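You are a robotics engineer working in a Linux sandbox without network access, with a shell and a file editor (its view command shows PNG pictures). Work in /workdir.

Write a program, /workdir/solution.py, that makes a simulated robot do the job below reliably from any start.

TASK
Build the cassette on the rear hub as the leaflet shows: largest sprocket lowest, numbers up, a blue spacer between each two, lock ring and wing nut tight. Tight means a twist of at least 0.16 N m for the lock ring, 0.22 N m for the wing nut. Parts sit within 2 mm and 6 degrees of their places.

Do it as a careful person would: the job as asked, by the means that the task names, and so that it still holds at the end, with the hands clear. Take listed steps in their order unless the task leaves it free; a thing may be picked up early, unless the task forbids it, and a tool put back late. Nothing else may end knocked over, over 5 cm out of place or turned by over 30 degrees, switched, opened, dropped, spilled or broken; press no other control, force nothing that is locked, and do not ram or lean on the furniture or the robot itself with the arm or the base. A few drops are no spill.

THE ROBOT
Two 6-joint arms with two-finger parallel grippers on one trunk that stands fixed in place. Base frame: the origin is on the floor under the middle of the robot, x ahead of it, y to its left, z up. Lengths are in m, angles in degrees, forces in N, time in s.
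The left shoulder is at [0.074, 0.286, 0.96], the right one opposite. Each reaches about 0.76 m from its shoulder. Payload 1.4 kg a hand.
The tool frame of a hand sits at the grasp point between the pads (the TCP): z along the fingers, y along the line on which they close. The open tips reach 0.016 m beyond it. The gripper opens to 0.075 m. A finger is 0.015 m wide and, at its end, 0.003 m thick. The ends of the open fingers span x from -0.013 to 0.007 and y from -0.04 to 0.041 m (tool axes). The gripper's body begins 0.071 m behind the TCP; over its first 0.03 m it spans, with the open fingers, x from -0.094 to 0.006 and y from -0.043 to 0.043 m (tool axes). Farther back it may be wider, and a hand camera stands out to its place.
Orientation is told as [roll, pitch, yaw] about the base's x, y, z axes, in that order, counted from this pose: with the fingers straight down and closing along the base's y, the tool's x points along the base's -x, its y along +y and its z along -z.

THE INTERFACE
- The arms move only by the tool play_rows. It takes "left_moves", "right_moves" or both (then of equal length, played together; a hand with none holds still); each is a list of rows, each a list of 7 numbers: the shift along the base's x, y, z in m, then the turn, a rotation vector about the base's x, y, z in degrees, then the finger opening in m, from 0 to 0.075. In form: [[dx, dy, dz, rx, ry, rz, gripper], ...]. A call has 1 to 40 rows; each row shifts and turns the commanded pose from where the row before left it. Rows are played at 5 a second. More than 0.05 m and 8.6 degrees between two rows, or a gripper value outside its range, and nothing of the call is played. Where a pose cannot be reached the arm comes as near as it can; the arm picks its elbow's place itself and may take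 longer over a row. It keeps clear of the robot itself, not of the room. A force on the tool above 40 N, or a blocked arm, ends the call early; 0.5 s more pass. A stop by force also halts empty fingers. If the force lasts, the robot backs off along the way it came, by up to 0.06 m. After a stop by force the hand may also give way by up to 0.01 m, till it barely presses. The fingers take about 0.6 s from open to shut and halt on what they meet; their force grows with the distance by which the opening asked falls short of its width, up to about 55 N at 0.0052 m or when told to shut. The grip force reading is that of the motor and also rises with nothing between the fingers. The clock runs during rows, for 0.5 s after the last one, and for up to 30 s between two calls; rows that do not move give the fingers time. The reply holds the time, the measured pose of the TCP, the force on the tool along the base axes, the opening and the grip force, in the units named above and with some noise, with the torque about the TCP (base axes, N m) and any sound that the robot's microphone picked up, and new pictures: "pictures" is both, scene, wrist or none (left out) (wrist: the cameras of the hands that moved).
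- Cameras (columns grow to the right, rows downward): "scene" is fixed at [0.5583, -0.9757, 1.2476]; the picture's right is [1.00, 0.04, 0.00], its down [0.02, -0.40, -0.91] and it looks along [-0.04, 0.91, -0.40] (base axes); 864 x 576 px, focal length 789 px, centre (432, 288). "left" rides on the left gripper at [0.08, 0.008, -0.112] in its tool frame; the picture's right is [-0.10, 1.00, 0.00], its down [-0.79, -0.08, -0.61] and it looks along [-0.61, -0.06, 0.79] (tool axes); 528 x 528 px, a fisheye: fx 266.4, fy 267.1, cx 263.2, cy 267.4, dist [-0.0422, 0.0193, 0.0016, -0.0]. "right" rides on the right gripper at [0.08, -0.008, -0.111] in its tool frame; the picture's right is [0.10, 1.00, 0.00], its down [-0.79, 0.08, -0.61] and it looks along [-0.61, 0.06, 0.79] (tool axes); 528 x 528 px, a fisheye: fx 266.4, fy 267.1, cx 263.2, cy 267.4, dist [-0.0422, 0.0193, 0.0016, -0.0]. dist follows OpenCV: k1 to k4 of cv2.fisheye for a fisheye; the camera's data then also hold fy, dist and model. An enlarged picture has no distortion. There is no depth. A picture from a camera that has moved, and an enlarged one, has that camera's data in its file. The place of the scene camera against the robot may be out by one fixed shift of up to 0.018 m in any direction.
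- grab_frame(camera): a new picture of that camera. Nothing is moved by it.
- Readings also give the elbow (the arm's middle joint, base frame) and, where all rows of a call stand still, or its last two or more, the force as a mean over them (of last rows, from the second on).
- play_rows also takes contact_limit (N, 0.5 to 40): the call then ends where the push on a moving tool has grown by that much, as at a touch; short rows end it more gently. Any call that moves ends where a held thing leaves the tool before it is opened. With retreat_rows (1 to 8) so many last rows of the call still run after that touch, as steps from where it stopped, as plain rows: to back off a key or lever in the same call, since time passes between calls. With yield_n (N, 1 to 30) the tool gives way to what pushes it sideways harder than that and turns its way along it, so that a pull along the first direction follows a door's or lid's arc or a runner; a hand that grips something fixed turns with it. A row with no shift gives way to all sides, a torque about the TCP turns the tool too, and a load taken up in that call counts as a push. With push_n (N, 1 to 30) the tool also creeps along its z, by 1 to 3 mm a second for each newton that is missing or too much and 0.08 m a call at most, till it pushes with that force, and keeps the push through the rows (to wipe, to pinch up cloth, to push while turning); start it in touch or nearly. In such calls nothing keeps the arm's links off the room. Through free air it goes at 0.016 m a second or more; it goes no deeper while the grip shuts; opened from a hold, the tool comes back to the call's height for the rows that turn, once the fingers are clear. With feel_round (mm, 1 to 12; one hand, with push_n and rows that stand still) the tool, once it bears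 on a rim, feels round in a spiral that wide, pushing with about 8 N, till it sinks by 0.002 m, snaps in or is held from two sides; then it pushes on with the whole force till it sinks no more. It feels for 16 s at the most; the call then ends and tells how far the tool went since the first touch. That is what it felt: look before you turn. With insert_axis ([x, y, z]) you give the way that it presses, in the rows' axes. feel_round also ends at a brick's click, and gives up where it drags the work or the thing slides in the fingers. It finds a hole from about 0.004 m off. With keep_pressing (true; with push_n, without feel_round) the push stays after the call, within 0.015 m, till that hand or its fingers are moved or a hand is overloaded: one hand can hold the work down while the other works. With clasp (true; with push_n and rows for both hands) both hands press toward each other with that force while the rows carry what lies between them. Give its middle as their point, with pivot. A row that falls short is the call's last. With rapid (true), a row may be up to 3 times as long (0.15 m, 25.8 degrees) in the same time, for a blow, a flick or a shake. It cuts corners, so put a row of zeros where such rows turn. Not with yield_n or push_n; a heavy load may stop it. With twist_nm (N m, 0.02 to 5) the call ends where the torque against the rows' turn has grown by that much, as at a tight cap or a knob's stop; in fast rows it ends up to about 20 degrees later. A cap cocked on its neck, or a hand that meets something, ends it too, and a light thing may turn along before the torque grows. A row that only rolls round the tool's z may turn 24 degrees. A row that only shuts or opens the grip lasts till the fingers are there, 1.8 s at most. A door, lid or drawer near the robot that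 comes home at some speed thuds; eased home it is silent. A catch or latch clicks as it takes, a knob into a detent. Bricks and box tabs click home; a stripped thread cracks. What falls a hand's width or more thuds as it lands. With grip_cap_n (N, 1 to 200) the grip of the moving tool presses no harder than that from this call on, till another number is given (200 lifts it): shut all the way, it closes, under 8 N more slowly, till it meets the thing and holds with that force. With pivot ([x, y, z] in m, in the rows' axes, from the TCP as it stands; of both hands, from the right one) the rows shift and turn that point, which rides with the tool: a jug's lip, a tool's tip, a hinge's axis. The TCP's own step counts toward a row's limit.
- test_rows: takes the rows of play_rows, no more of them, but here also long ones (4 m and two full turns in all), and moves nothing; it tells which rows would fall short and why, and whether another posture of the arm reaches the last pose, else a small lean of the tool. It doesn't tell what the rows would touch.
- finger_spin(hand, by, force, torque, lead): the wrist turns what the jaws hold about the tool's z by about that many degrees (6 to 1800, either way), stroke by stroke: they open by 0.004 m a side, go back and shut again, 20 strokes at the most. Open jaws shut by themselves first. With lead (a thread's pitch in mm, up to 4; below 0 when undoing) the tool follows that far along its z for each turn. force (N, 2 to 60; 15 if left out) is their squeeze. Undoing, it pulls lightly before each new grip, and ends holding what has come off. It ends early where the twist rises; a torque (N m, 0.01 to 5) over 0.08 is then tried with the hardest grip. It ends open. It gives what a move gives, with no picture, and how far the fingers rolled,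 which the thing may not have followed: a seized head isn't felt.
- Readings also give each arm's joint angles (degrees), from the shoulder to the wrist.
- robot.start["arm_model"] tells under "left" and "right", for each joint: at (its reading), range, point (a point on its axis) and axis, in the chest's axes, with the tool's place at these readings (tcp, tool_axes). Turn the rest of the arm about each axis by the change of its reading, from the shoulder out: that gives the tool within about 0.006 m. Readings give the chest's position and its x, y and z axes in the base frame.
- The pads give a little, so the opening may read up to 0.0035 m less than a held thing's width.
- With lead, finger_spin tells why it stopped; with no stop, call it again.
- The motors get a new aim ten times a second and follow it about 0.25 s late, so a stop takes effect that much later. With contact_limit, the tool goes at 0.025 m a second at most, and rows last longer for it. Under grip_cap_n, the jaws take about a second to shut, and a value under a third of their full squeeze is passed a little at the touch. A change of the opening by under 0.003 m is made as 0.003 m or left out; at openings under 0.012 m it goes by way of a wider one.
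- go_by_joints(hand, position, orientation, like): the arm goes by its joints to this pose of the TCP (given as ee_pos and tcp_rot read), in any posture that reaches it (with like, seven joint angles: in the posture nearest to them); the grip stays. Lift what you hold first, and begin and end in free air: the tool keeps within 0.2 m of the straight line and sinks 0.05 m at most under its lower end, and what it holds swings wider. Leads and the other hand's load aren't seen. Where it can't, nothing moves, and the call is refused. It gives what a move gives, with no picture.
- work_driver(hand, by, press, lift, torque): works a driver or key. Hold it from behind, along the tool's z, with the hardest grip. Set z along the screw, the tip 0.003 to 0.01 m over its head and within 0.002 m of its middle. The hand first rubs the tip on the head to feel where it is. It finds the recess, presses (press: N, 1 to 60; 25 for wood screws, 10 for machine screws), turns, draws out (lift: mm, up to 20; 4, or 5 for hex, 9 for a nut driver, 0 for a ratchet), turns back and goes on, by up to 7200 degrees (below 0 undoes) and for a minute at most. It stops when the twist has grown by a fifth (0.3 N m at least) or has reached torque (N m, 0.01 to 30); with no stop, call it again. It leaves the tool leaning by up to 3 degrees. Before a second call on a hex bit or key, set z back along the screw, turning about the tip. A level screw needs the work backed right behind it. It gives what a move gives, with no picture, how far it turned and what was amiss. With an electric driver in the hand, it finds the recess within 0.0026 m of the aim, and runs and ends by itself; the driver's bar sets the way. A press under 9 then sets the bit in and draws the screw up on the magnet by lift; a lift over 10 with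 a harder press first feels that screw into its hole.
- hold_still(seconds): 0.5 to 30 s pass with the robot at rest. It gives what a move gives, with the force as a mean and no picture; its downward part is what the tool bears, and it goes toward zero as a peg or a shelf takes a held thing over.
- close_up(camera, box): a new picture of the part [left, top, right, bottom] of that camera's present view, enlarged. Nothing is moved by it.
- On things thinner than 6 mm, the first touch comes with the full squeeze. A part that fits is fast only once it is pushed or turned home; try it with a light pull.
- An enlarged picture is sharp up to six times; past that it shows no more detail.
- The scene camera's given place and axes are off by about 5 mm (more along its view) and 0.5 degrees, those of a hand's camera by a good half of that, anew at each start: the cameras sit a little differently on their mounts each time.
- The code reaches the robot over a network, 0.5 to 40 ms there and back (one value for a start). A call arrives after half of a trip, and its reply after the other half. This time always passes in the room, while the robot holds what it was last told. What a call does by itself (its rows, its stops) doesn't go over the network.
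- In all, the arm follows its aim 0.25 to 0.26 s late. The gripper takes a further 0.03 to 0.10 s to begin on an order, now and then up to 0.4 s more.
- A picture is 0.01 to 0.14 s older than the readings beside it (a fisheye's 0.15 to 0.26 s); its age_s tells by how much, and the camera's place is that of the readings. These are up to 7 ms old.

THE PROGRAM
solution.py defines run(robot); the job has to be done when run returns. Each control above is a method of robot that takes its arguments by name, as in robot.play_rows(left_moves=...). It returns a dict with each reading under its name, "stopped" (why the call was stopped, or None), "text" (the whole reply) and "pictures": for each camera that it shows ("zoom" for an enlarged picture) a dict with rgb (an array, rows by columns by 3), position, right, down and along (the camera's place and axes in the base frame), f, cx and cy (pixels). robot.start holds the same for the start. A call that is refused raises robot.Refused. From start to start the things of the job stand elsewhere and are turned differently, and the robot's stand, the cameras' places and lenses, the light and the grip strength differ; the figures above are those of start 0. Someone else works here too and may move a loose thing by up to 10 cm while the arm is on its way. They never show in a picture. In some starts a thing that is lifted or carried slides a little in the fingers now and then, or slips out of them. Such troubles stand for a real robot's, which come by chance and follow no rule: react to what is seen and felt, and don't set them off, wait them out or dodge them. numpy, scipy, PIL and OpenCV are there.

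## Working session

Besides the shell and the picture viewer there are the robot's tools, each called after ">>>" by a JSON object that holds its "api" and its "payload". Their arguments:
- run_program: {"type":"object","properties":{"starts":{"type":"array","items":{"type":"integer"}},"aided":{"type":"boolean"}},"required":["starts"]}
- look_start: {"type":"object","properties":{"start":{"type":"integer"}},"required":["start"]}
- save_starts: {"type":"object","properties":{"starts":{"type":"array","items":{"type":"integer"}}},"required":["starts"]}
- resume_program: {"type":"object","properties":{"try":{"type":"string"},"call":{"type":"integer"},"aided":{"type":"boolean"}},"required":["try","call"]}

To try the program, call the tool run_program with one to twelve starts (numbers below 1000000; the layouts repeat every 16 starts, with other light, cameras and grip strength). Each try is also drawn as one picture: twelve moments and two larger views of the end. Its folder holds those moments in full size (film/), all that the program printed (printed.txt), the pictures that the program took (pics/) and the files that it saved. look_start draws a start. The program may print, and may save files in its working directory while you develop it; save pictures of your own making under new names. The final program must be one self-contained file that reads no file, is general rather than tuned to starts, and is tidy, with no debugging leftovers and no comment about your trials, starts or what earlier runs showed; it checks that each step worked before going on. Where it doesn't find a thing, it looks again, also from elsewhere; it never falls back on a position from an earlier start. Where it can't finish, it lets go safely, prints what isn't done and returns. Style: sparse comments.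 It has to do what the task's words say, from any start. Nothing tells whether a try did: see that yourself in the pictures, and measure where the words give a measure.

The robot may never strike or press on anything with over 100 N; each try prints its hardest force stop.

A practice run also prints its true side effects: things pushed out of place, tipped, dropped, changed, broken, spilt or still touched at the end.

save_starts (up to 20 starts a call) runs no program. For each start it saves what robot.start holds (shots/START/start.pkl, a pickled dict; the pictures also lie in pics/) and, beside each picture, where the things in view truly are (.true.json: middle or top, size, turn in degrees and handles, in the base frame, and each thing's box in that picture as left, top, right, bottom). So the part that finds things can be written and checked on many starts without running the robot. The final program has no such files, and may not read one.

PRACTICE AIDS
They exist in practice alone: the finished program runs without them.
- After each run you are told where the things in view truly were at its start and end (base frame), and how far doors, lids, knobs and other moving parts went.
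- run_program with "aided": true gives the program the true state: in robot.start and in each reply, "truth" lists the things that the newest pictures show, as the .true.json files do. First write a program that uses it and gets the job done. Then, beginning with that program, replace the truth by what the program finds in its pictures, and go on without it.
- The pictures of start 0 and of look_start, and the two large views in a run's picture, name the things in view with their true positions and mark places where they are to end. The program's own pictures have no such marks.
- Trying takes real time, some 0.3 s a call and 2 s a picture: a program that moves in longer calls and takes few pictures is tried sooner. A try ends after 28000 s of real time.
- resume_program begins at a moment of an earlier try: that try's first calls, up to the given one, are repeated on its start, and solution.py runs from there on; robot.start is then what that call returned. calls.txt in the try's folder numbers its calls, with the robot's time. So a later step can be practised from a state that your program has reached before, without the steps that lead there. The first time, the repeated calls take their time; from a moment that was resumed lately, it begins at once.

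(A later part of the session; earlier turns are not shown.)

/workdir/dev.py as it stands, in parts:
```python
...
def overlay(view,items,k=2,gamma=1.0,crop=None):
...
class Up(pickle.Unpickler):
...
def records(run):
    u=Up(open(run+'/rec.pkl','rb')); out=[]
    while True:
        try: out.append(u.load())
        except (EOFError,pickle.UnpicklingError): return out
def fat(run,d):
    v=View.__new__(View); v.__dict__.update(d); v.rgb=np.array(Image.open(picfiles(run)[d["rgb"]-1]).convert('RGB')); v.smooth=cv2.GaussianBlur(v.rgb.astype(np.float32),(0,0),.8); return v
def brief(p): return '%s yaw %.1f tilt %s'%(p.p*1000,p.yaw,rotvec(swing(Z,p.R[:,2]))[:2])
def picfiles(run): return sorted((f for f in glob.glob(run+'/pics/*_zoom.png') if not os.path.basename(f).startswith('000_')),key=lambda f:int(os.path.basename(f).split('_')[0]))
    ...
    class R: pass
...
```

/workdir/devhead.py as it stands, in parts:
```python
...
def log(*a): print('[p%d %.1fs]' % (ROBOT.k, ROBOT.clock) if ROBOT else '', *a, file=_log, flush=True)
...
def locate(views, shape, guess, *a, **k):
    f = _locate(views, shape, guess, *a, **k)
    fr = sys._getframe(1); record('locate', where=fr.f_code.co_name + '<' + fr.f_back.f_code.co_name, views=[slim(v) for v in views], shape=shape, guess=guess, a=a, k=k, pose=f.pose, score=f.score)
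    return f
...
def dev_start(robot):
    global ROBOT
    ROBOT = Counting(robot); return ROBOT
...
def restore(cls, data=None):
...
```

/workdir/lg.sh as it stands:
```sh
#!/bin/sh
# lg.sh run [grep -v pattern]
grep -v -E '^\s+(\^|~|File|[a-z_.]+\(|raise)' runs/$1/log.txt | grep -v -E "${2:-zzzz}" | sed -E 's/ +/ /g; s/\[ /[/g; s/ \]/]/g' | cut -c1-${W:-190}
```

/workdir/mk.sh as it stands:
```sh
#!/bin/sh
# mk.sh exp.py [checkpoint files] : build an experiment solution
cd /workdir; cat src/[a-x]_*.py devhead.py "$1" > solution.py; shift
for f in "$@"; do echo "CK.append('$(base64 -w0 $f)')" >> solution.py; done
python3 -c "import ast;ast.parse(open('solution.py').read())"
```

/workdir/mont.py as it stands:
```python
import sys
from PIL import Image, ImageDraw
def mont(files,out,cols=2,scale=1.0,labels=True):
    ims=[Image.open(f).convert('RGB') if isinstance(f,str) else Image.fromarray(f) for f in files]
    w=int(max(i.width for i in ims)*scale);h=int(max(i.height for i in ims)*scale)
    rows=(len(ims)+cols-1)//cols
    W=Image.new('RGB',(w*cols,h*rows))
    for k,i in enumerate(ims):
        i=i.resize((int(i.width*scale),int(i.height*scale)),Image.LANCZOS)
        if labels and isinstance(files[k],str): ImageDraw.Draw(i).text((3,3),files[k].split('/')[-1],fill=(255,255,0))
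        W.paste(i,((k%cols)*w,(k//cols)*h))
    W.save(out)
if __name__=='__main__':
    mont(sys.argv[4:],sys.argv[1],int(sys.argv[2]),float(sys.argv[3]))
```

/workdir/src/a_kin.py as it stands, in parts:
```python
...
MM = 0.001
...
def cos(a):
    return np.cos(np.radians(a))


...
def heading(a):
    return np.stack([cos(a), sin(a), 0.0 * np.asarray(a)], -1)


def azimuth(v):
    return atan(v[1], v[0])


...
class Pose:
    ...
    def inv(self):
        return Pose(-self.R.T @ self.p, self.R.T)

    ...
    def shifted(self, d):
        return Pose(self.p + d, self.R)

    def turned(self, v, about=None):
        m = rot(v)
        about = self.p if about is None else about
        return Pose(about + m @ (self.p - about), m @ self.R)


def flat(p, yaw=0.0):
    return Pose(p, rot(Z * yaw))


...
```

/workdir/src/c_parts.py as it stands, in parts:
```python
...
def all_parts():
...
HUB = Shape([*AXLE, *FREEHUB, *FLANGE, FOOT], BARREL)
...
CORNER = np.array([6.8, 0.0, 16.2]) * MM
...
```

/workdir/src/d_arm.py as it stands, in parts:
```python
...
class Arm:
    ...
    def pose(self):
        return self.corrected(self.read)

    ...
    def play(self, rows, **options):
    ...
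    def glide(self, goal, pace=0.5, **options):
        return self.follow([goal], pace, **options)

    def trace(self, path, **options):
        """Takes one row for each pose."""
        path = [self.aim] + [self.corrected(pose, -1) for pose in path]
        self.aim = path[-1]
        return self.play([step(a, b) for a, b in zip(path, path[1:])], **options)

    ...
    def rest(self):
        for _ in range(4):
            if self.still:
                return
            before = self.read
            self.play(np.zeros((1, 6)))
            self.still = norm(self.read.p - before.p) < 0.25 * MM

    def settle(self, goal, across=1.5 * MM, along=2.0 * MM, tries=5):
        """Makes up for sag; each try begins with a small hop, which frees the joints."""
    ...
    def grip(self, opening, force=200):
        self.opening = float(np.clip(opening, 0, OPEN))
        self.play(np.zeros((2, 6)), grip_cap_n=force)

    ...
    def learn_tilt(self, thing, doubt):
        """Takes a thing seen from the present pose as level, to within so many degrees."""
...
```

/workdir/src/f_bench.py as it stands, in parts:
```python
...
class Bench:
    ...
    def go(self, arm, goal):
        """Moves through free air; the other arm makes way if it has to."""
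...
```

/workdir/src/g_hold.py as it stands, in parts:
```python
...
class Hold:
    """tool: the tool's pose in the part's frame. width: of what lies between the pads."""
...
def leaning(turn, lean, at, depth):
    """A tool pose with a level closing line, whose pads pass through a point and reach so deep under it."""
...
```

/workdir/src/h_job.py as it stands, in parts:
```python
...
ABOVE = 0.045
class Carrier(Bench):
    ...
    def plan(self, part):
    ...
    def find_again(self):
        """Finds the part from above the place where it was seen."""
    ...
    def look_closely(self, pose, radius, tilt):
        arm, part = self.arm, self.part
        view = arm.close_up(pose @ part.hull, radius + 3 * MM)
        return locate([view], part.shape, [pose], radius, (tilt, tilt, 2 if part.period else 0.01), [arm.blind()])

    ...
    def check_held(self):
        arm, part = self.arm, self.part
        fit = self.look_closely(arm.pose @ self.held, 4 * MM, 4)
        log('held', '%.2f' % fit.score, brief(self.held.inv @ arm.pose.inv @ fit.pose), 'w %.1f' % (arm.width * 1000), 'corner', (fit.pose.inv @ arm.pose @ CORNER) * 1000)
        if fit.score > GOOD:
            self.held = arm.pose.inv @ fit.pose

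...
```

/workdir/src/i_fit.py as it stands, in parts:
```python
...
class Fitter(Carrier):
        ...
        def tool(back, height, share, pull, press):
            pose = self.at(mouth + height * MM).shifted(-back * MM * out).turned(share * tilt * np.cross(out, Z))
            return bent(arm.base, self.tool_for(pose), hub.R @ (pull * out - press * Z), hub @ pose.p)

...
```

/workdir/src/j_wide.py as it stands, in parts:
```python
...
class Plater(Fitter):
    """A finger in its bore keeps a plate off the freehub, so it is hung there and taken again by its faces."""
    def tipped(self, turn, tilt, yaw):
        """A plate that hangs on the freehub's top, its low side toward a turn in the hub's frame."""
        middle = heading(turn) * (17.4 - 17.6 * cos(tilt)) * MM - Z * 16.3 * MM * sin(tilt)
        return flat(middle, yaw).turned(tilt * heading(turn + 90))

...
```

>>> {"api": "resume_program", "payload": {"try": "022_start2", "call": 72, "aided": true}}

```text
start 2: the program ran to its end; ended at 81 s after 41 calls; force stops 0; side effects: none; picture: runs/031_start2/film.png
truly, at the start (base frame, m): rear hub middle [0.49, 0.2, 0.829], turned -90.0 degrees; spoke guard middle [0.584, 0.533, 0.762], turned -89.0 degrees; thirty-two tooth sprocket middle [0.587, 0.373, 0.762], turned -89.0 degrees; spacer middle [0.485, -0.011, 0.764], turned -90.0 degrees; twenty-eight tooth sprocket middle [0.425, 0.536, 0.762], turned -89.0 degrees; spacer middle [0.485, -0.091, 0.764], turned -90.0 degrees; twenty-four tooth sprocket middle [0.421, 0.37, 0.762], turned -89.0 degrees; spacer middle [0.385, 0.074, 0.764], turned -90.0 degrees; twenty-one tooth sprocket middle [0.568, 0.063, 0.762], turned -90.0 degrees; spacer middle [0.41, 0.004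, 0.764], turned -90.0 degrees; eighteen tooth sprocket middle [0.572, -0.167, 0.762], turned -90.0 degrees; spacer middle [0.418, -0.066, 0.764], turned -90.0 degrees; sixteen tooth sprocket middle [0.575, -0.055, 0.762], turned -90.0 degrees; spacer middle [0.405, -0.136, 0.764], turned -90.0 degrees; fourteen tooth sprocket middle [0.462, 0.073, 0.762], turned -90.0 degrees; spacer middle [0.338, 0.019, 0.764], turned -90.0 degrees
truly, at the end (base frame, m): rear hub middle [0.49, 0.2, 0.829], turned -90.0 degrees; spoke guard middle [0.49, 0.206, 0.885], turned -158.0 degrees; thirty-two tooth sprocket middle [0.587, 0.373, 0.762], turned -89.0 degrees; spacer middle [0.485, -0.011, 0.764], turned -90.0 degrees; twenty-eight tooth sprocket middle [0.425, 0.536, 0.762], turned -89.0 degrees; spacer middle [0.485, -0.091, 0.764], turned -90.0 degrees; twenty-four tooth sprocket middle [0.421, 0.37, 0.762], turned -89.0 degrees; spacer middle [0.385, 0.074, 0.764], turned -90.0 degrees; twenty-one tooth sprocket middle [0.568, 0.063, 0.762], turned -90.0 degrees; spacer middle [0.41, 0.004, 0.764], turned -90.0 degrees; eighteen tooth sprocket middle [0.572, -0.167, 0.762], turned -90.0 degrees; spacer middle [0.418, -0.066, 0.764], turned -90.0 degrees; sixteen tooth sprocket middle [0.575, -0.055, 0.762], turned -90.0 degrees; spacer middle [0.405, -0.136, 0.764], turned -90.0 degrees; fourteen tooth sprocket middle [0.462, 0.073, 0.762], turned -90.0 degrees; spacer middle [0.338, 0.019, 0.764], turned -90.0 degrees
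```

>>> {"api": "resume_program", "payload": {"try": "022_start7", "call": 84, "aided": true}}

```text
start 7: the program ran to its end; ended at 86 s after 26 calls; force stops 0; side effects: none; picture: runs/032_start7/film.png
truly, at the start (base frame, m): rear hub middle [0.39, 0.15, 0.829], turned -90.0 degrees; spoke guard middle [0.429, 0.489, 0.762], turned -99.0 degrees; thirty-two tooth sprocket middle [0.406, 0.331, 0.762], turned -99.0 degrees; spacer middle [0.424, -0.062, 0.764], turned -92.0 degrees; twenty-eight tooth sprocket middle [0.272, 0.517, 0.762], turned -99.0 degrees; spacer middle [0.421, -0.142, 0.764], turned -92.0 degrees; twenty-four tooth sprocket middle [0.241, 0.355, 0.762], turned -99.0 degrees; spacer middle [0.327, 0.026, 0.764], turned -92.0 degrees; twenty-one tooth sprocket middle [0.509, 0.009, 0.762], turned -92.0 degrees; spacer middle [0.349, -0.045, 0.764], turned -92.0 degrees; eighteen tooth sprocket middle [0.506, -0.221, 0.762], turned -92.0 degrees; spacer middle [0.355, -0.115, 0.764], turned -92.0 degrees; sixteen tooth sprocket middle [0.512, -0.109, 0.762], turned -92.0 degrees; spacer middle [0.34, -0.184, 0.764], turned -92.0 degrees; fourteen tooth sprocket middle [0.403, 0.022, 0.762], turned -92.0 degrees; spacer middle [0.278, -0.027, 0.764], turned -92.0 degrees
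truly, at the end (base frame, m): rear hub middle [0.39, 0.15, 0.829], turned -90.0 degrees; spoke guard middle [0.429, 0.489, 0.762], turned -99.0 degrees; thirty-two tooth sprocket middle [0.403, 0.33, 0.762], turned -96.0 degrees; spacer middle [0.424, -0.062, 0.764], turned -92.0 degrees; twenty-eight tooth sprocket middle [0.272, 0.517, 0.762], turned -99.0 degrees; spacer middle [0.421, -0.142, 0.764], turned -92.0 degrees; twenty-four tooth sprocket middle [0.241, 0.355, 0.762], turned -99.0 degrees; spacer middle [0.327, 0.026, 0.764], turned -92.0 degrees; twenty-one tooth sprocket middle [0.509, 0.009, 0.762], turned -92.0 degrees; spacer middle [0.349, -0.045, 0.764], turned -92.0 degrees; eighteen tooth sprocket middle [0.506, -0.221, 0.762], turned -92.0 degrees; spacer middle [0.355, -0.115, 0.764], turned -92.0 degrees; sixteen tooth sprocket middle [0.512, -0.109, 0.762], turned -92.0 degrees; spacer middle [0.34, -0.184, 0.764], turned -92.0 degrees; fourteen tooth sprocket middle [0.403, 0.022, 0.762], turned -92.0 degrees; spacer middle [0.278, -0.027, 0.764], turned -92.0 degrees
```

>>> {"api": "resume_program", "payload": {"try": "022_start0", "call": 88, "aided": true}}

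```text
start 0: the program ran to its end; ended at 111 s after 48 calls; force stops 0; side effects: none; picture: runs/033_start0/film.png
truly, at the start (base frame, m): rear hub middle [0.544, 0.0, 0.829], turned -90.0 degrees; spoke guard middle [0.65, 0.346, 0.762], turned -88.0 degrees; thirty-two tooth sprocket middle [0.655, 0.186, 0.762], turned -88.0 degrees; spacer middle [0.535, -0.211, 0.764], turned -90.0 degrees; twenty-eight tooth sprocket middle [0.49, 0.346, 0.762], turned -88.0 degrees; spacer middle [0.535, -0.291, 0.764], turned -90.0 degrees; twenty-four tooth sprocket middle [0.489, 0.181, 0.762], turned -88.0 degrees; spacer middle [0.435, -0.126, 0.764], turned -90.0 degrees; twenty-one tooth sprocket middle [0.618, -0.137, 0.762], turned -90.0 degrees; spacer middle [0.46, -0.196, 0.764], turned -90.0 degrees; eighteen tooth sprocket middle [0.622, -0.367, 0.762], turned -90.0 degrees; spacer middle [0.468, -0.266, 0.764], turned -90.0 degrees; sixteen tooth sprocket middle [0.625, -0.255, 0.762], turned -90.0 degrees; spacer middle [0.455, -0.336, 0.764], turned -90.0 degrees; fourteen tooth sprocket middle [0.512, -0.127, 0.762], turned -90.0 degrees; spacer middle [0.388, -0.181, 0.764], turned -90.0 degrees
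truly, at the end (base frame, m): rear hub middle [0.544, 0.0, 0.829], turned -90.0 degrees; spoke guard middle [0.65, 0.346, 0.762], turned -88.0 degrees; thirty-two tooth sprocket middle [0.655, 0.186, 0.762], turned -88.0 degrees; spacer middle [0.535, -0.211, 0.764], turned -90.0 degrees; twenty-eight tooth sprocket middle [0.49, 0.346, 0.762], turned -88.0 degrees; spacer middle [0.535, -0.291, 0.764], turned -90.0 degrees; twenty-four tooth sprocket middle [0.489, 0.181, 0.762], turned -88.0 degrees; spacer middle [0.435, -0.126, 0.764], turned -90.0 degrees; twenty-one tooth sprocket middle [0.545, 0.007, 0.885], turned -37.0 degrees; spacer middle [0.46, -0.196, 0.764], turned -90.0 degrees; eighteen tooth sprocket middle [0.622, -0.367, 0.762], turned -90.0 degrees; spacer middle [0.468, -0.266, 0.764], turned -90.0 degrees; sixteen tooth sprocket middle [0.625, -0.255, 0.762], turned -90.0 degrees; spacer middle [0.455, -0.336, 0.764], turned -90.0 degrees; fourteen tooth sprocket middle [0.512, -0.127, 0.762], turned -90.0 degrees; spacer middle [0.388, -0.181, 0.764], turned -90.0 degrees
```

```bash
cd /workdir && for r in 031_start2 032_start7 033_start0; do W=200 ./lg.sh $r 'settle'; done; cat > /tmp/f.py <<'E'
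from dev import *
ims=[]
for run,ks in (('031_start2',(-4,-1)),('033_start0',(-4,-1)),('032_start7',(-2,-1))):
    F=picfiles('runs/'+run)
    for k in ks: ims.append(cv2.resize((255*(np.array(Image.open(F[k]).convert('RGB'))/255.)**.7).astype(np.uint8)[::-1,::-1].copy(),(400,400),interpolation=cv2.INTER_AREA))
mont(ims,'/tmp/m.png',3,1)
E
python3 - < /tmp/f.py
```

```text
[p1 40.8s] ===== spoke guard left lean 32 yaw 30 side 155.2333758385829 [-0.04 0.02 0.01]
[p3 49.8s] close 0.94 [-0.06 0.73 -0.66] yaw 0.0 tilt [-0.06 0.04]
[p4 60.8s] held 0.90 [0.89 3.38 0.71] yaw 0.0 tilt [0.18 0.01] w 49.5 corner [-35.5 23.34 -4.2]
[p5 65.6s] own 0.92 0.82 [-5.07 3.03 49.76] yaw 30.5 tilt [0.19 -0.5] slip [0.39 -0.22 0.07] site [3.32 -1.26 0.88] [1.7 -0.4 0.4]
[p6 68.1s] own 0.93 0.85 [-4.89 3.93 24.68] yaw 30.5 tilt [0.82 -0.35] slip [0.17 -0.41 -0.04] site [-0.72 0. -0.23] [-0.3 0.3 0.7]
[p7 73.8s] own 0.89 0.77 [-4.5 0.71 4.98] yaw 29.7 tilt [-0.24 -0.06] slip [0.4 -0.1 0.07] site [-0.01 0.13 0.39] [0.8 0.7 0.3]
[p11 81.2s] CK 113 hung
[p1 50.0s] ===== 32-tooth sprocket left lean 0 yaw 40.0 side 184.8896276523326 [-0.01 0.04 0.01]
[p3 58.7s] close 0.91 [0.04 0.14 -0.38] yaw 0.1 tilt [0.06 -0.02]
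[p3 79.4s] STOPPED play_rows stopped in row 3 (left hand): the held thing left the tool; the commanded pose is now the measured one
[p4 81.8s] held 0.15 [5.01 2.09 -1.11] yaw -0.2 tilt [0.41 1.11] w 0.0 corner [-42.04 -20.93 -1.75]
[p5 85.8s] Traceback (most recent call last):
<run_path>.Failed: the 32-tooth sprocket is not in the fingers

[p3 57.9s] [542.08 -10.37 896.26] yaw 88.1 tilt [-0.3 -0.2] [541.99 -10.12 896.12] yaw -91.8 tilt [-0.13 -0.11]
[p3 57.9s] ===== 21-tooth sprocket right lean 44 yaw 160.0 side 162.86384459586586 [-0.02 0.03 0.01]
[p5 68.4s] close 0.94 [-0.35 0.47 -0.34] yaw 0.0 tilt [0.05 -0.01]
[p6 77.7s] held 0.89 [-0.34 1.94 -0.51] yaw -0.1 tilt [-0.01 -0.85] w 25.4 corner [6.82 28.51 -2.16]
[p7 85.9s] own 0.81 0.83 [22.57 1.08 49.08] yaw 158.3 tilt [-0.05 -0.17] slip [-0.02 -0.22 -0.19] site [-20.96 0.83 2.92] [-1.6 -1.1 -0.8]
[p8 89.2s] own 0.86 0.83 [-1.56 4.96 22.62] yaw 159.5 tilt [0.26 0.41] slip [0.05 0.21 -0.] site [-0.79 -0.67 -0.06] [-2.4 -2.8 -0.3]
[p9 96.7s] own 0.81 0.78 [-6.6 -1.3 6.14] yaw 160.4 tilt [-0.11 0.06] slip [0.45 0.1 -0.11] site [1.74 1.41 -0.29] [-2.2 0. -0.3]
[p13 111.0s] CK 136 hung
```

View /tmp/m.png

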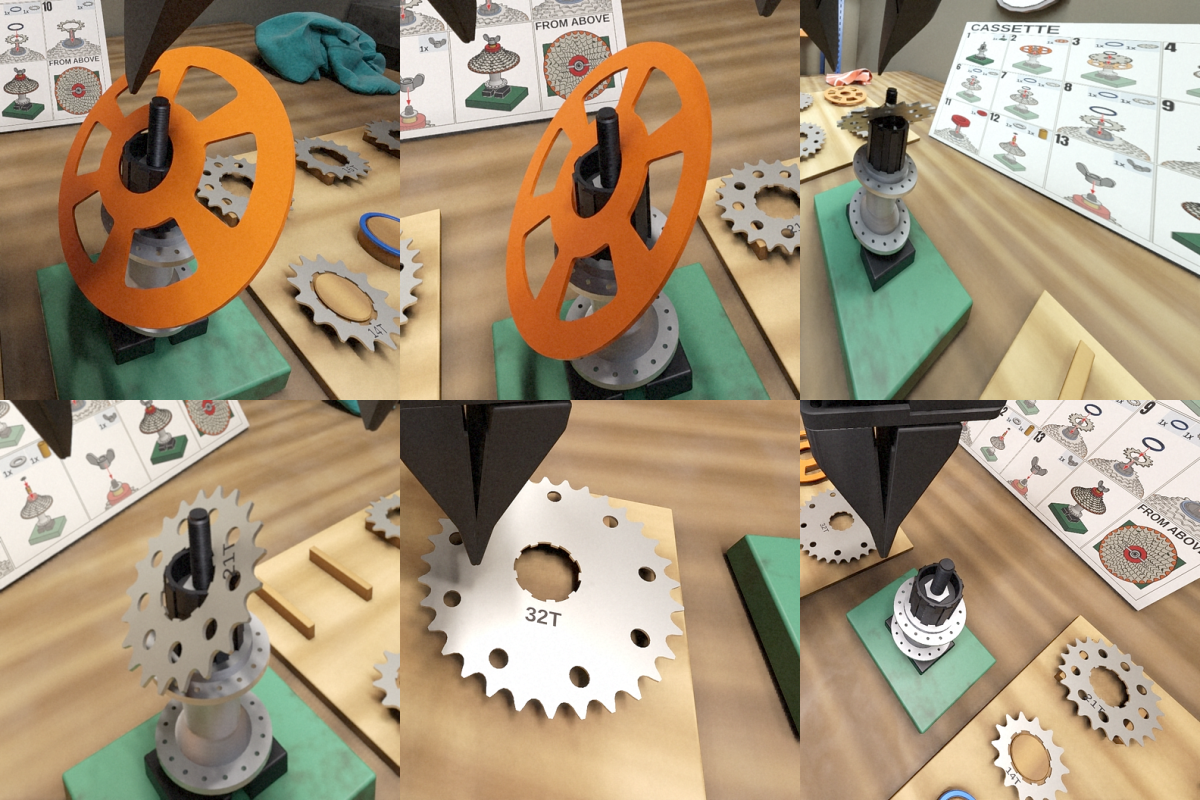

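```bash
cd /workdir && W=200 ./lg.sh 032_start7 | head -14; cat runs/032_start7/calls.txt | tail -28 | cut -c1-150 | head -24; cat > /tmp/f.py <<'E'
from dev import *
for run in ('runs/031_start2','runs/033_start0'):
    r=[r for r in records(run) if r['tag']=='hang'][0]; vs=[fat(run,d) for d in r['views']]; p=all_parts()[r['k']]; hub=r['hub']
    G=[]
    for t in range(36,58,2):
      for d in range(-30,31,4):
        turn=r['turn']+d; G.append(hub@Plater.tipped(None,turn,t,r['yaw']))
    t0=time.time(); f=locate(vs[2:],p.shape,G,.005,(3,3,5),[r['blind'],(HUB,hub)],tries=5); print(time.time()-t0,f.score)
    h=locate(vs[:2],HUB,[hub],.006,(1,1,1),[r['blind'],(p.shape,f.pose)]); q=h.pose.inv@f.pose
    print(h.score,brief(hub.inv@h.pose),'|',brief(q),'tilt',q.tilt,'dir',azimuth(q.R[:,2]),r['turn'],r['yaw'])
E
python3 - < /tmp/f.py
```

```text
[p1 50.0s] ===== 32-tooth sprocket left lean 0 yaw 40.0 side 184.8896276523326 [-0.01 0.04 0.01]
[p3 58.7s] close 0.91 [0.04 0.14 -0.38] yaw 0.1 tilt [0.06 -0.02]
[p3 61.6s] settle 0 [-0.39 -1.43 -1.71 -0.14 0.3 -0.02]
[p3 63.5s] settle 1 [-0.79 -0.73 -1.71 -0.21 0.08 -0.12]
[p3 65.4s] settle 2 [-0.79 -0.73 -1.61 -0.12 0.2 -0.02]
[p3 67.4s] settle 3 [-0.49 -0.53 -1.51 0.01 0.02 -0.02]
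[p3 69.3s] settle 4 [-0.99 -0.63 -1.51 -0.01 0.12 0.08]
[p3 71.2s] settle 5 [-0.99 -0.53 -1.51 -0.01 0.12 -0.12]
[p3 73.1s] settle 6 [-0.89 -0.43 -1.31 -0.01 0.12 -0.02]
[p3 75.0s] settle 7 [-0.99 -0.33 -1.31 -0.01 0.12 -0.02]
[p3 79.4s] STOPPED play_rows stopped in row 3 (left hand): the held thing left the tool; the commanded pose is now the measured one
[p4 81.8s] held 0.15 [5.01 2.09 -1.11] yaw -0.2 tilt [0.41 1.11] w 0.0 corner [-42.04 -20.93 -1.75]
[p5 85.8s] Traceback (most recent call last):
<run_path>.Failed: the 32-tooth sprocket is not in the fingers
83 50.0 s close_up
84 50.0 s close_up
85 51.4 s play_rows
86 54.0 s play_rows
87 54.7 s play_rows
88 54.8 s close_up
89 57.2 s play_rows
90 57.9 s play_rows
91 58.7 s play_rows
92 58.7 s close_up
93 59.6 s play_rows
94 61.6 s play_rows
95 63.5 s play_rows
96 65.4 s play_rows
97 67.4 s play_rows
98 69.3 s play_rows
99 71.2 s play_rows
100 73.1 s play_rows
101 75.0 s play_rows
102 77.3 s play_rows
103 79.4 s play_rows
104 80.4 s play_rows
105 81.1 s play_rows
106 81.8 s play_rows
2.8045566082000732 0.9304012567731328
0.6549097720581135 [ 1.33 -3.64  3.06] yaw -0.4 tilt [ 1.52 -0.49] | [-4.65  3.9  -9.04] yaw 31.9 tilt [ -0.95 -47.96] tilt 47.9664495369762 dir 178.86472981479264 155.2333758385829 30
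2.7933967113494873 0.3085291051768092
0.7000670834107234 [-1.03 -1.86  2.02] yaw 0.1 tilt [ 1.29 -0.8 ] | [-3.99  1.96 -7.12] yaw 163.5 tilt [-14.72 -44.47] tilt 46.842636499457626 dir 161.68788682137952 162.86384459586586 160.0
```

```bash
cd /workdir && cat > exp/e18.py <<'E'
def run(robot):
    robot=dev_start(robot); b=restore(Plater)
    try:
        p=b.parts[1]; b.plan(p); arm=b.arm; h0=b.hold; lean0=np.degrees(np.arccos(-h0.tool.R[2,2]))
        side=azimuth(h0.tool.p-h0.tool.R[:,0]*0); side=round(azimuth(h0.tool@CORNER)/40)*40
        arm.grip(h0.opening); b.go(arm,(p.pose@h0.tool).shifted(ABOVE*Z)); b.find_again(); p.pose=arm.learn_tilt(p.pose,.6)
        for lean,depth,force in ((lean0,3.5,12),(lean0,6,12),(lean0,6,20),(lean0,6,30),(lean0,6,55),(30,6,12),(30,6,20),(30,6,30),(30,3.5,30),(30,3.5,55)):
            h=Hold(leaning(side-90,lean,heading(side)*(16.3*MM+p.radius*cos(10))/2,depth*MM),h0.width,force,5*MM)
            arm.glide((p.pose@h.tool).shifted(.012*Z)); f=b.look_closely(p.pose,8*MM,2); p.pose=f.pose
            arm.settle(p.pose@h.tool,along=1*MM,tries=3); f=b.look_closely(p.pose,4*MM,2); b.held=arm.pose.inv@f.pose
            log('lean',lean,'depth',depth,'force',force,'corner',(f.pose.inv@arm.pose@CORNER)*1e3,arm.force)
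            arm.grip(0,force); T=arm.target; w=arm.width; b.check_held()
            if arm.glide(T.shifted(.025*Z)):
                b.check_held(); arm.trace([T.shifted(.025*Z+.012*X*k) for k in (1,2,1,0,0)]); arm.play(np.zeros((10,6))); b.check_held(); arm.glide(T.shifted(.001*Z),.3)
            arm.grip(h.opening); arm.rest(); arm.aim=arm.read
    except Exception: log(traceback.format_exc())
E
./mk.sh exp/e18.py runs/022_start0/ck_88* runs/022_start7/ck_84* runs/022_start2/ck_72*
```

```text
(no output)
```

>>> {"api": "resume_program", "payload": {"try": "022_start7", "call": 84}}

```text
start 7: the program ran to its end; ended at 284 s after 244 calls; force stops 0; side effects: none; picture: runs/034_start7/film.png
truly, at the start (base frame, m): rear hub middle [0.39, 0.15, 0.829], turned -90.0 degrees; spoke guard middle [0.429, 0.489, 0.762], turned -99.0 degrees; thirty-two tooth sprocket middle [0.406, 0.331, 0.762], turned -99.0 degrees; spacer middle [0.424, -0.062, 0.764], turned -92.0 degrees; twenty-eight tooth sprocket middle [0.272, 0.517, 0.762], turned -99.0 degrees; spacer middle [0.421, -0.142, 0.764], turned -92.0 degrees; twenty-four tooth sprocket middle [0.241, 0.355, 0.762], turned -99.0 degrees; spacer middle [0.327, 0.026, 0.764], turned -92.0 degrees; twenty-one tooth sprocket middle [0.509, 0.009, 0.762], turned -92.0 degrees; spacer middle [0.349, -0.045, 0.764], turned -92.0 degrees; eighteen tooth sprocket middle [0.506, -0.221, 0.762], turned -92.0 degrees; spacer middle [0.355, -0.115, 0.764], turned -92.0 degrees; sixteen tooth sprocket middle [0.512, -0.109, 0.762], turned -92.0 degrees; spacer middle [0.34, -0.184, 0.764], turned -92.0 degrees; fourteen tooth sprocket middle [0.403, 0.022, 0.762], turned -92.0 degrees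; spacer middle [0.278, -0.027, 0.764], turned -92.0 degrees
truly, at the end (base frame, m): rear hub middle [0.39, 0.15, 0.829], turned -90.0 degrees; spoke guard middle [0.429, 0.49, 0.762], turned -99.0 degrees; thirty-two tooth sprocket middle [0.403, 0.34, 0.762], turned -96.0 degrees; spacer middle [0.424, -0.062, 0.764], turned -92.0 degrees; twenty-eight tooth sprocket middle [0.272, 0.518, 0.762], turned -98.0 degrees; spacer middle [0.421, -0.142, 0.764], turned -92.0 degrees; twenty-four tooth sprocket middle [0.242, 0.356, 0.762], turned -98.0 degrees; spacer middle [0.327, 0.026, 0.764], turned -92.0 degrees; twenty-one tooth sprocket middle [0.509, 0.009, 0.762], turned -92.0 degrees; spacer middle [0.349, -0.045, 0.764], turned -92.0 degrees; eighteen tooth sprocket middle [0.506, -0.221, 0.762], turned -92.0 degrees; spacer middle [0.355, -0.115, 0.764], turned -92.0 degrees; sixteen tooth sprocket middle [0.512, -0.109, 0.762], turned -92.0 degrees; spacer middle [0.34, -0.184, 0.764], turned -92.0 degrees; fourteen tooth sprocket middle [0.403, 0.022, 0.762], turned -92.0 degrees; spacer middle [0.278, -0.027, 0.764], turned -92.0 degrees
```

```bash
cd /workdir && W=170 ./lg.sh 034_start7
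```

```text
[p3 61.8s] settle 0 [-0.17 -0.46 -1.03 -0.03 0.07 0.02]
[p3 63.7s] settle 1 [-0.07 -0.76 -0.23 -0.04 0.17 -0.18]
[p4 65.2s] lean 0.0 depth 3.5 force 12 corner [-36.62 -20.5 -4.94] [-1.8 0.3 0.4]
[p5 67.7s] held 0.90 [-3.02 1.93 -0.9] yaw 2.0 tilt [-0.22 0.45] w 48.1 corner [-34.32 -21.24 -4.39]
[p6 70.8s] held 0.20 [-0.17 -0.35 2.84] yaw -0.8 tilt [0.73 -0.49] w 46.4 corner [-33.89 -21.48 -6.67]
[p7 75.8s] held 0.21 [-0.1 -0.16 0.94] yaw -0.9 tilt [0.83 0.69] w 46.4 corner [-33.81 -21.71 -5.43]
[p9 83.8s] lean 0.0 depth 6 force 12 corner [-36.48 -21.31 -5.17] [-1.9 -1. 0.8]
[p10 87.2s] held 0.89 [-2.88 0.92 -1.02] yaw 0.7 tilt [-0.02 0.55] w 47.8 corner [-33.85 -21.8 -4.48]
[p11 89.8s] held 0.89 [0.06 -0.05 -0.27] yaw -0.0 tilt [-0.54 0.09] w 47.6 corner [-33.9 -21.71 -4.47]
[p12 94.8s] held 0.87 [0.74 -0.86 -1.86] yaw -1.0 tilt [-2.81 0.72] w 46.7 corner [-34.23 -21.28 -4.06]
[p13 102.4s] settle 0 [1.18 -0.94 0.23 -0.09 -0.35 0.5]
[p13 104.3s] settle 1 [1.08 -0.64 0.23 -0.1 -0.25 0.1]
[p14 105.0s] lean 0.0 depth 6 force 20 corner [-36.68 -21.8 -5.47] [-2.4 -0.5 2.]
[p15 110.1s] held 0.89 [-3.62 0.19 -0.26] yaw 0.5 tilt [-0.12 0.34] w 49.3 corner [-33.22 -21.68 -5.45]
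[p16 115.4s] held 0.89 [1.33 -0.54 -2.5] yaw -0.9 tilt [-1.67 1.69] w 46.7 corner [-34.11 -21.56 -4.58]
[p17 122.8s] held 0.89 [-0.01 0.01 0.01] yaw -0.0 tilt [-0.03 -0.] w 46.7 corner [-34.1 -21.57 -4.6]
[p18 130.4s] settle 0 [-1.09 -2.2 1.37 0.13 0.19 0.3]
[p18 132.3s] settle 1 [-0.39 -0.2 0.87 0.18 -0.11 0.1]
[p19 133.8s] lean 0.0 depth 6 force 30 corner [-35.61 -18.73 -6.32] [0.1 0.4 -0.6]
[p20 136.1s] held 0.90 [-2.19 -0.64 -0.16] yaw 0.7 tilt [-0.07 0.16] w 51.3 corner [-33.62 -17.67 -6.27]
[p21 138.7s] held 0.89 [0.01 0. -0.01] yaw -0.0 tilt [0.01 0.01] w 51.3 corner [-33.63 -17.68 -6.27]
[p22 143.7s] held 0.88 [0. -0.01 0.] yaw 0.0 tilt [0.03 0.] w 51.3 corner [-33.63 -17.67 -6.26]
[p23 151.4s] settle 0 [0.66 -1.56 -1.94 -0.12 -0.1 -0.13]
[p23 153.3s] settle 1 [0.46 -0.66 -1.04 -0.12 -0.1 0.07]
[p23 155.2s] settle 2 [0.16 -0.36 -0.24 0.19 -0.15 -0.13]
[p24 155.9s] lean 0.0 depth 6 force 55 corner [-36.38 -20.14 -4.78] [0.4 -0.7 1.8]
[p25 158.5s] held 0.88 [-2.15 1.9 -1.33] yaw 1.6 tilt [-0.55 1.05] w 46.4 corner [-34.75 -21.04 -4.29]
[p26 161.4s] held 0.88 [0.15 -0.38 -0.44] yaw -0.4 tilt [-1.47 0.06] w 46.4 corner [-34.75 -20.8 -4.42]
[p27 166.4s] held 0.89 [-0. -0.01 -0.01] yaw -0.0 tilt [-0.09 -0.] w 46.4 corner [-34.74 -20.79 -4.44]
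[p28 176.1s] settle 0 [0.92 0.58 0.88 -0.19 -0.35 0.09]
[p29 176.8s] lean 30 depth 6 force 12 corner [-37.81 -18.09 -6.6] [-0.6 0.1 1.3]
[p30 179.5s] held 0.90 [-1.86 -0.96 -0.35] yaw -1.4 tilt [-0.11 1.05] w 46.7 corner [-35.4 -17.98 -6.95]
[p31 182.1s] held 0.90 [0.05 -0.03 -0.07] yaw -0.0 tilt [0.16 0.13] w 46.7 corner [-35.42 -18.01 -6.91]
[p32 187.1s] held 0.90 [-0.02 0.01 -0.03] yaw 0.0 tilt [0.05 0.04] w 46.7 corner [-35.39 -18.01 -6.88]
[p33 194.7s] settle 0 [-4.31 -1.33 -2.15 -0.12 1.1 0.32]
[p33 196.6s] settle 1 [1.29 -1.73 1.45 -0.27 -0.14 0.02]
[p33 198.6s] settle 2 [1.49 -1.43 1.35 -0.25 -0.24 0.22]
[p34 199.3s] lean 30 depth 6 force 20 corner [-40.21 -18.65 -7.04] [-0.7 -0.3 1.7]
[p35 205.7s] held 0.91 [-4.01 -2.05 -0.23] yaw -0.1 tilt [-0.28 0.91] w 46.7 corner [-36.05 -16.66 -7.46]
[p36 208.7s] held 0.90 [-0.01 0. 0.02] yaw -0.0 tilt [0.03 0.01] w 46.7 corner [-36.03 -16.67 -7.47]
[p37 218.6s] held 0.90 [0. 0.01 0.01] yaw 0.0 tilt [0.04 0.02] w 46.7 corner [-36.03 -16.68 -7.49]
[p38 226.7s] settle 0 [1.15 -1.89 2.03 0.06 -0.12 0.07]
[p38 228.6s] settle 1 [0.35 -1.89 -0.97 -0.2 -0.16 0.02]
[p38 230.6s] settle 2 [-0.15 0.61 0.33 0.01 0.18 0.07]
[p39 231.3s] lean 30 depth 6 force 30 corner [-36.8 -16.33 -5.65] [-0.3 1.5 1.]
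[p40 233.8s] held 0.90 [-0.86 0.9 0.18] yaw 0.1 tilt [0.02 0.36] w 46.4 corner [-35.94 -17.17 -6.05]
[p41 236.4s] held 0.91 [0.01 -0.04 0.06] yaw -0.0 tilt [0.03 0.01] w 46.4 corner [-35.94 -17.15 -6.11]
[p42 241.5s] held 0.91 [-0.02 0.03 -0.06] yaw 0.0 tilt [-0.01 -0.01] w 46.4 corner [-35.93 -17.17 -6.05]
[p43 249.1s] settle 0 [1.41 -0.68 0.71 -0.04 -0.24 -0.07]
[p43 251.0s] settle 1 [0.01 -0.58 0.21 -0.03 0.17 -0.12]
[p44 251.7s] lean 30 depth 3.5 force 30 corner [-40.11 -16.36 -3.44] [-0.1 0.1 1.3]
[p45 254.2s] held 0.91 [-3.71 -0.32 -0.28] yaw 0.5 tilt [-0.27 0.43] w 46.4 corner [-36.52 -15.7 -3.52]
[p46 256.9s] held 0.92 [-0. -0.06 0.02] yaw -0.0 tilt [0.03 0.] w 46.4 corner [-36.52 -15.65 -3.54]
[p47 261.9s] held 0.91 [-0.02 0.03 -0.04] yaw 0.0 tilt [-0.02 -0.01] w 46.4 corner [-36.49 -15.67 -3.5]
[p48 270.2s] settle 0 [-0.3 -0.86 0.62 -0.05 -0.12 0.12]
[p49 271.0s] lean 30 depth 3.5 force 55 corner [-39.84 -15.92 -3.32] [-0.2 0.3 1.]
[p50 273.6s] held 0.90 [-3.27 -0.21 -0.38] yaw 0.9 tilt [-0.19 0.51] w 46.1 corner [-36.78 -15.14 -3.32]
[p51 275.5s] held 0.91 [-0.03 0.01 -0.] yaw -0.0 tilt [0.01 -0.] w 46.1 corner [-36.75 -15.15 -3.32]
[p52 280.6s] held 0.92 [0.02 0.01 0.] yaw -0.0 tilt [-0.02 -0.01] w 46.1 corner [-36.78 -15.17 -3.32]
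```

```bash
cd /workdir
cat > /tmp/f.py <<'E'
from dev import *
ims=[]
for run in ('runs/031_start2','runs/033_start0'):
    r=[r for r in records(run) if r['tag']=='hang'][0]; vs=[fat(run,d) for d in r['views']]; p=all_parts()[r['k']]; hub=r['hub']
    G=[hub@flat(heading(t)*6.3*MM-5.7*MM*Z,r['yaw']).turned(47.5*heading(t+90)) for t in r['turn']+np.arange(-40,41,4)]
    t0=time.time(); f=locate(vs[2:],p.shape,G,.006,(3,3,5),[r['blind'],(HUB,hub)],tries=5); print(time.time()-t0,f.score,brief(hub.inv@f.pose))
    ims.append(overlay(vs[2],[(p.shape,f.pose,[r['blind'],(HUB,hub)])],2,.7,600))
mont(ims,'/tmp/m.png',2,1)
E
python3 - < /tmp/f.py
```

```text
1.329864740371704 0.9192095226313823 [-3.22  0.52 -5.9 ] yaw 30.2 tilt [ -0.16 -48.43]
0.7524209022521973 0.8855228662976988 [-6.08  0.52 -4.37] yaw 164.3 tilt [-11.14 -44.64]
```

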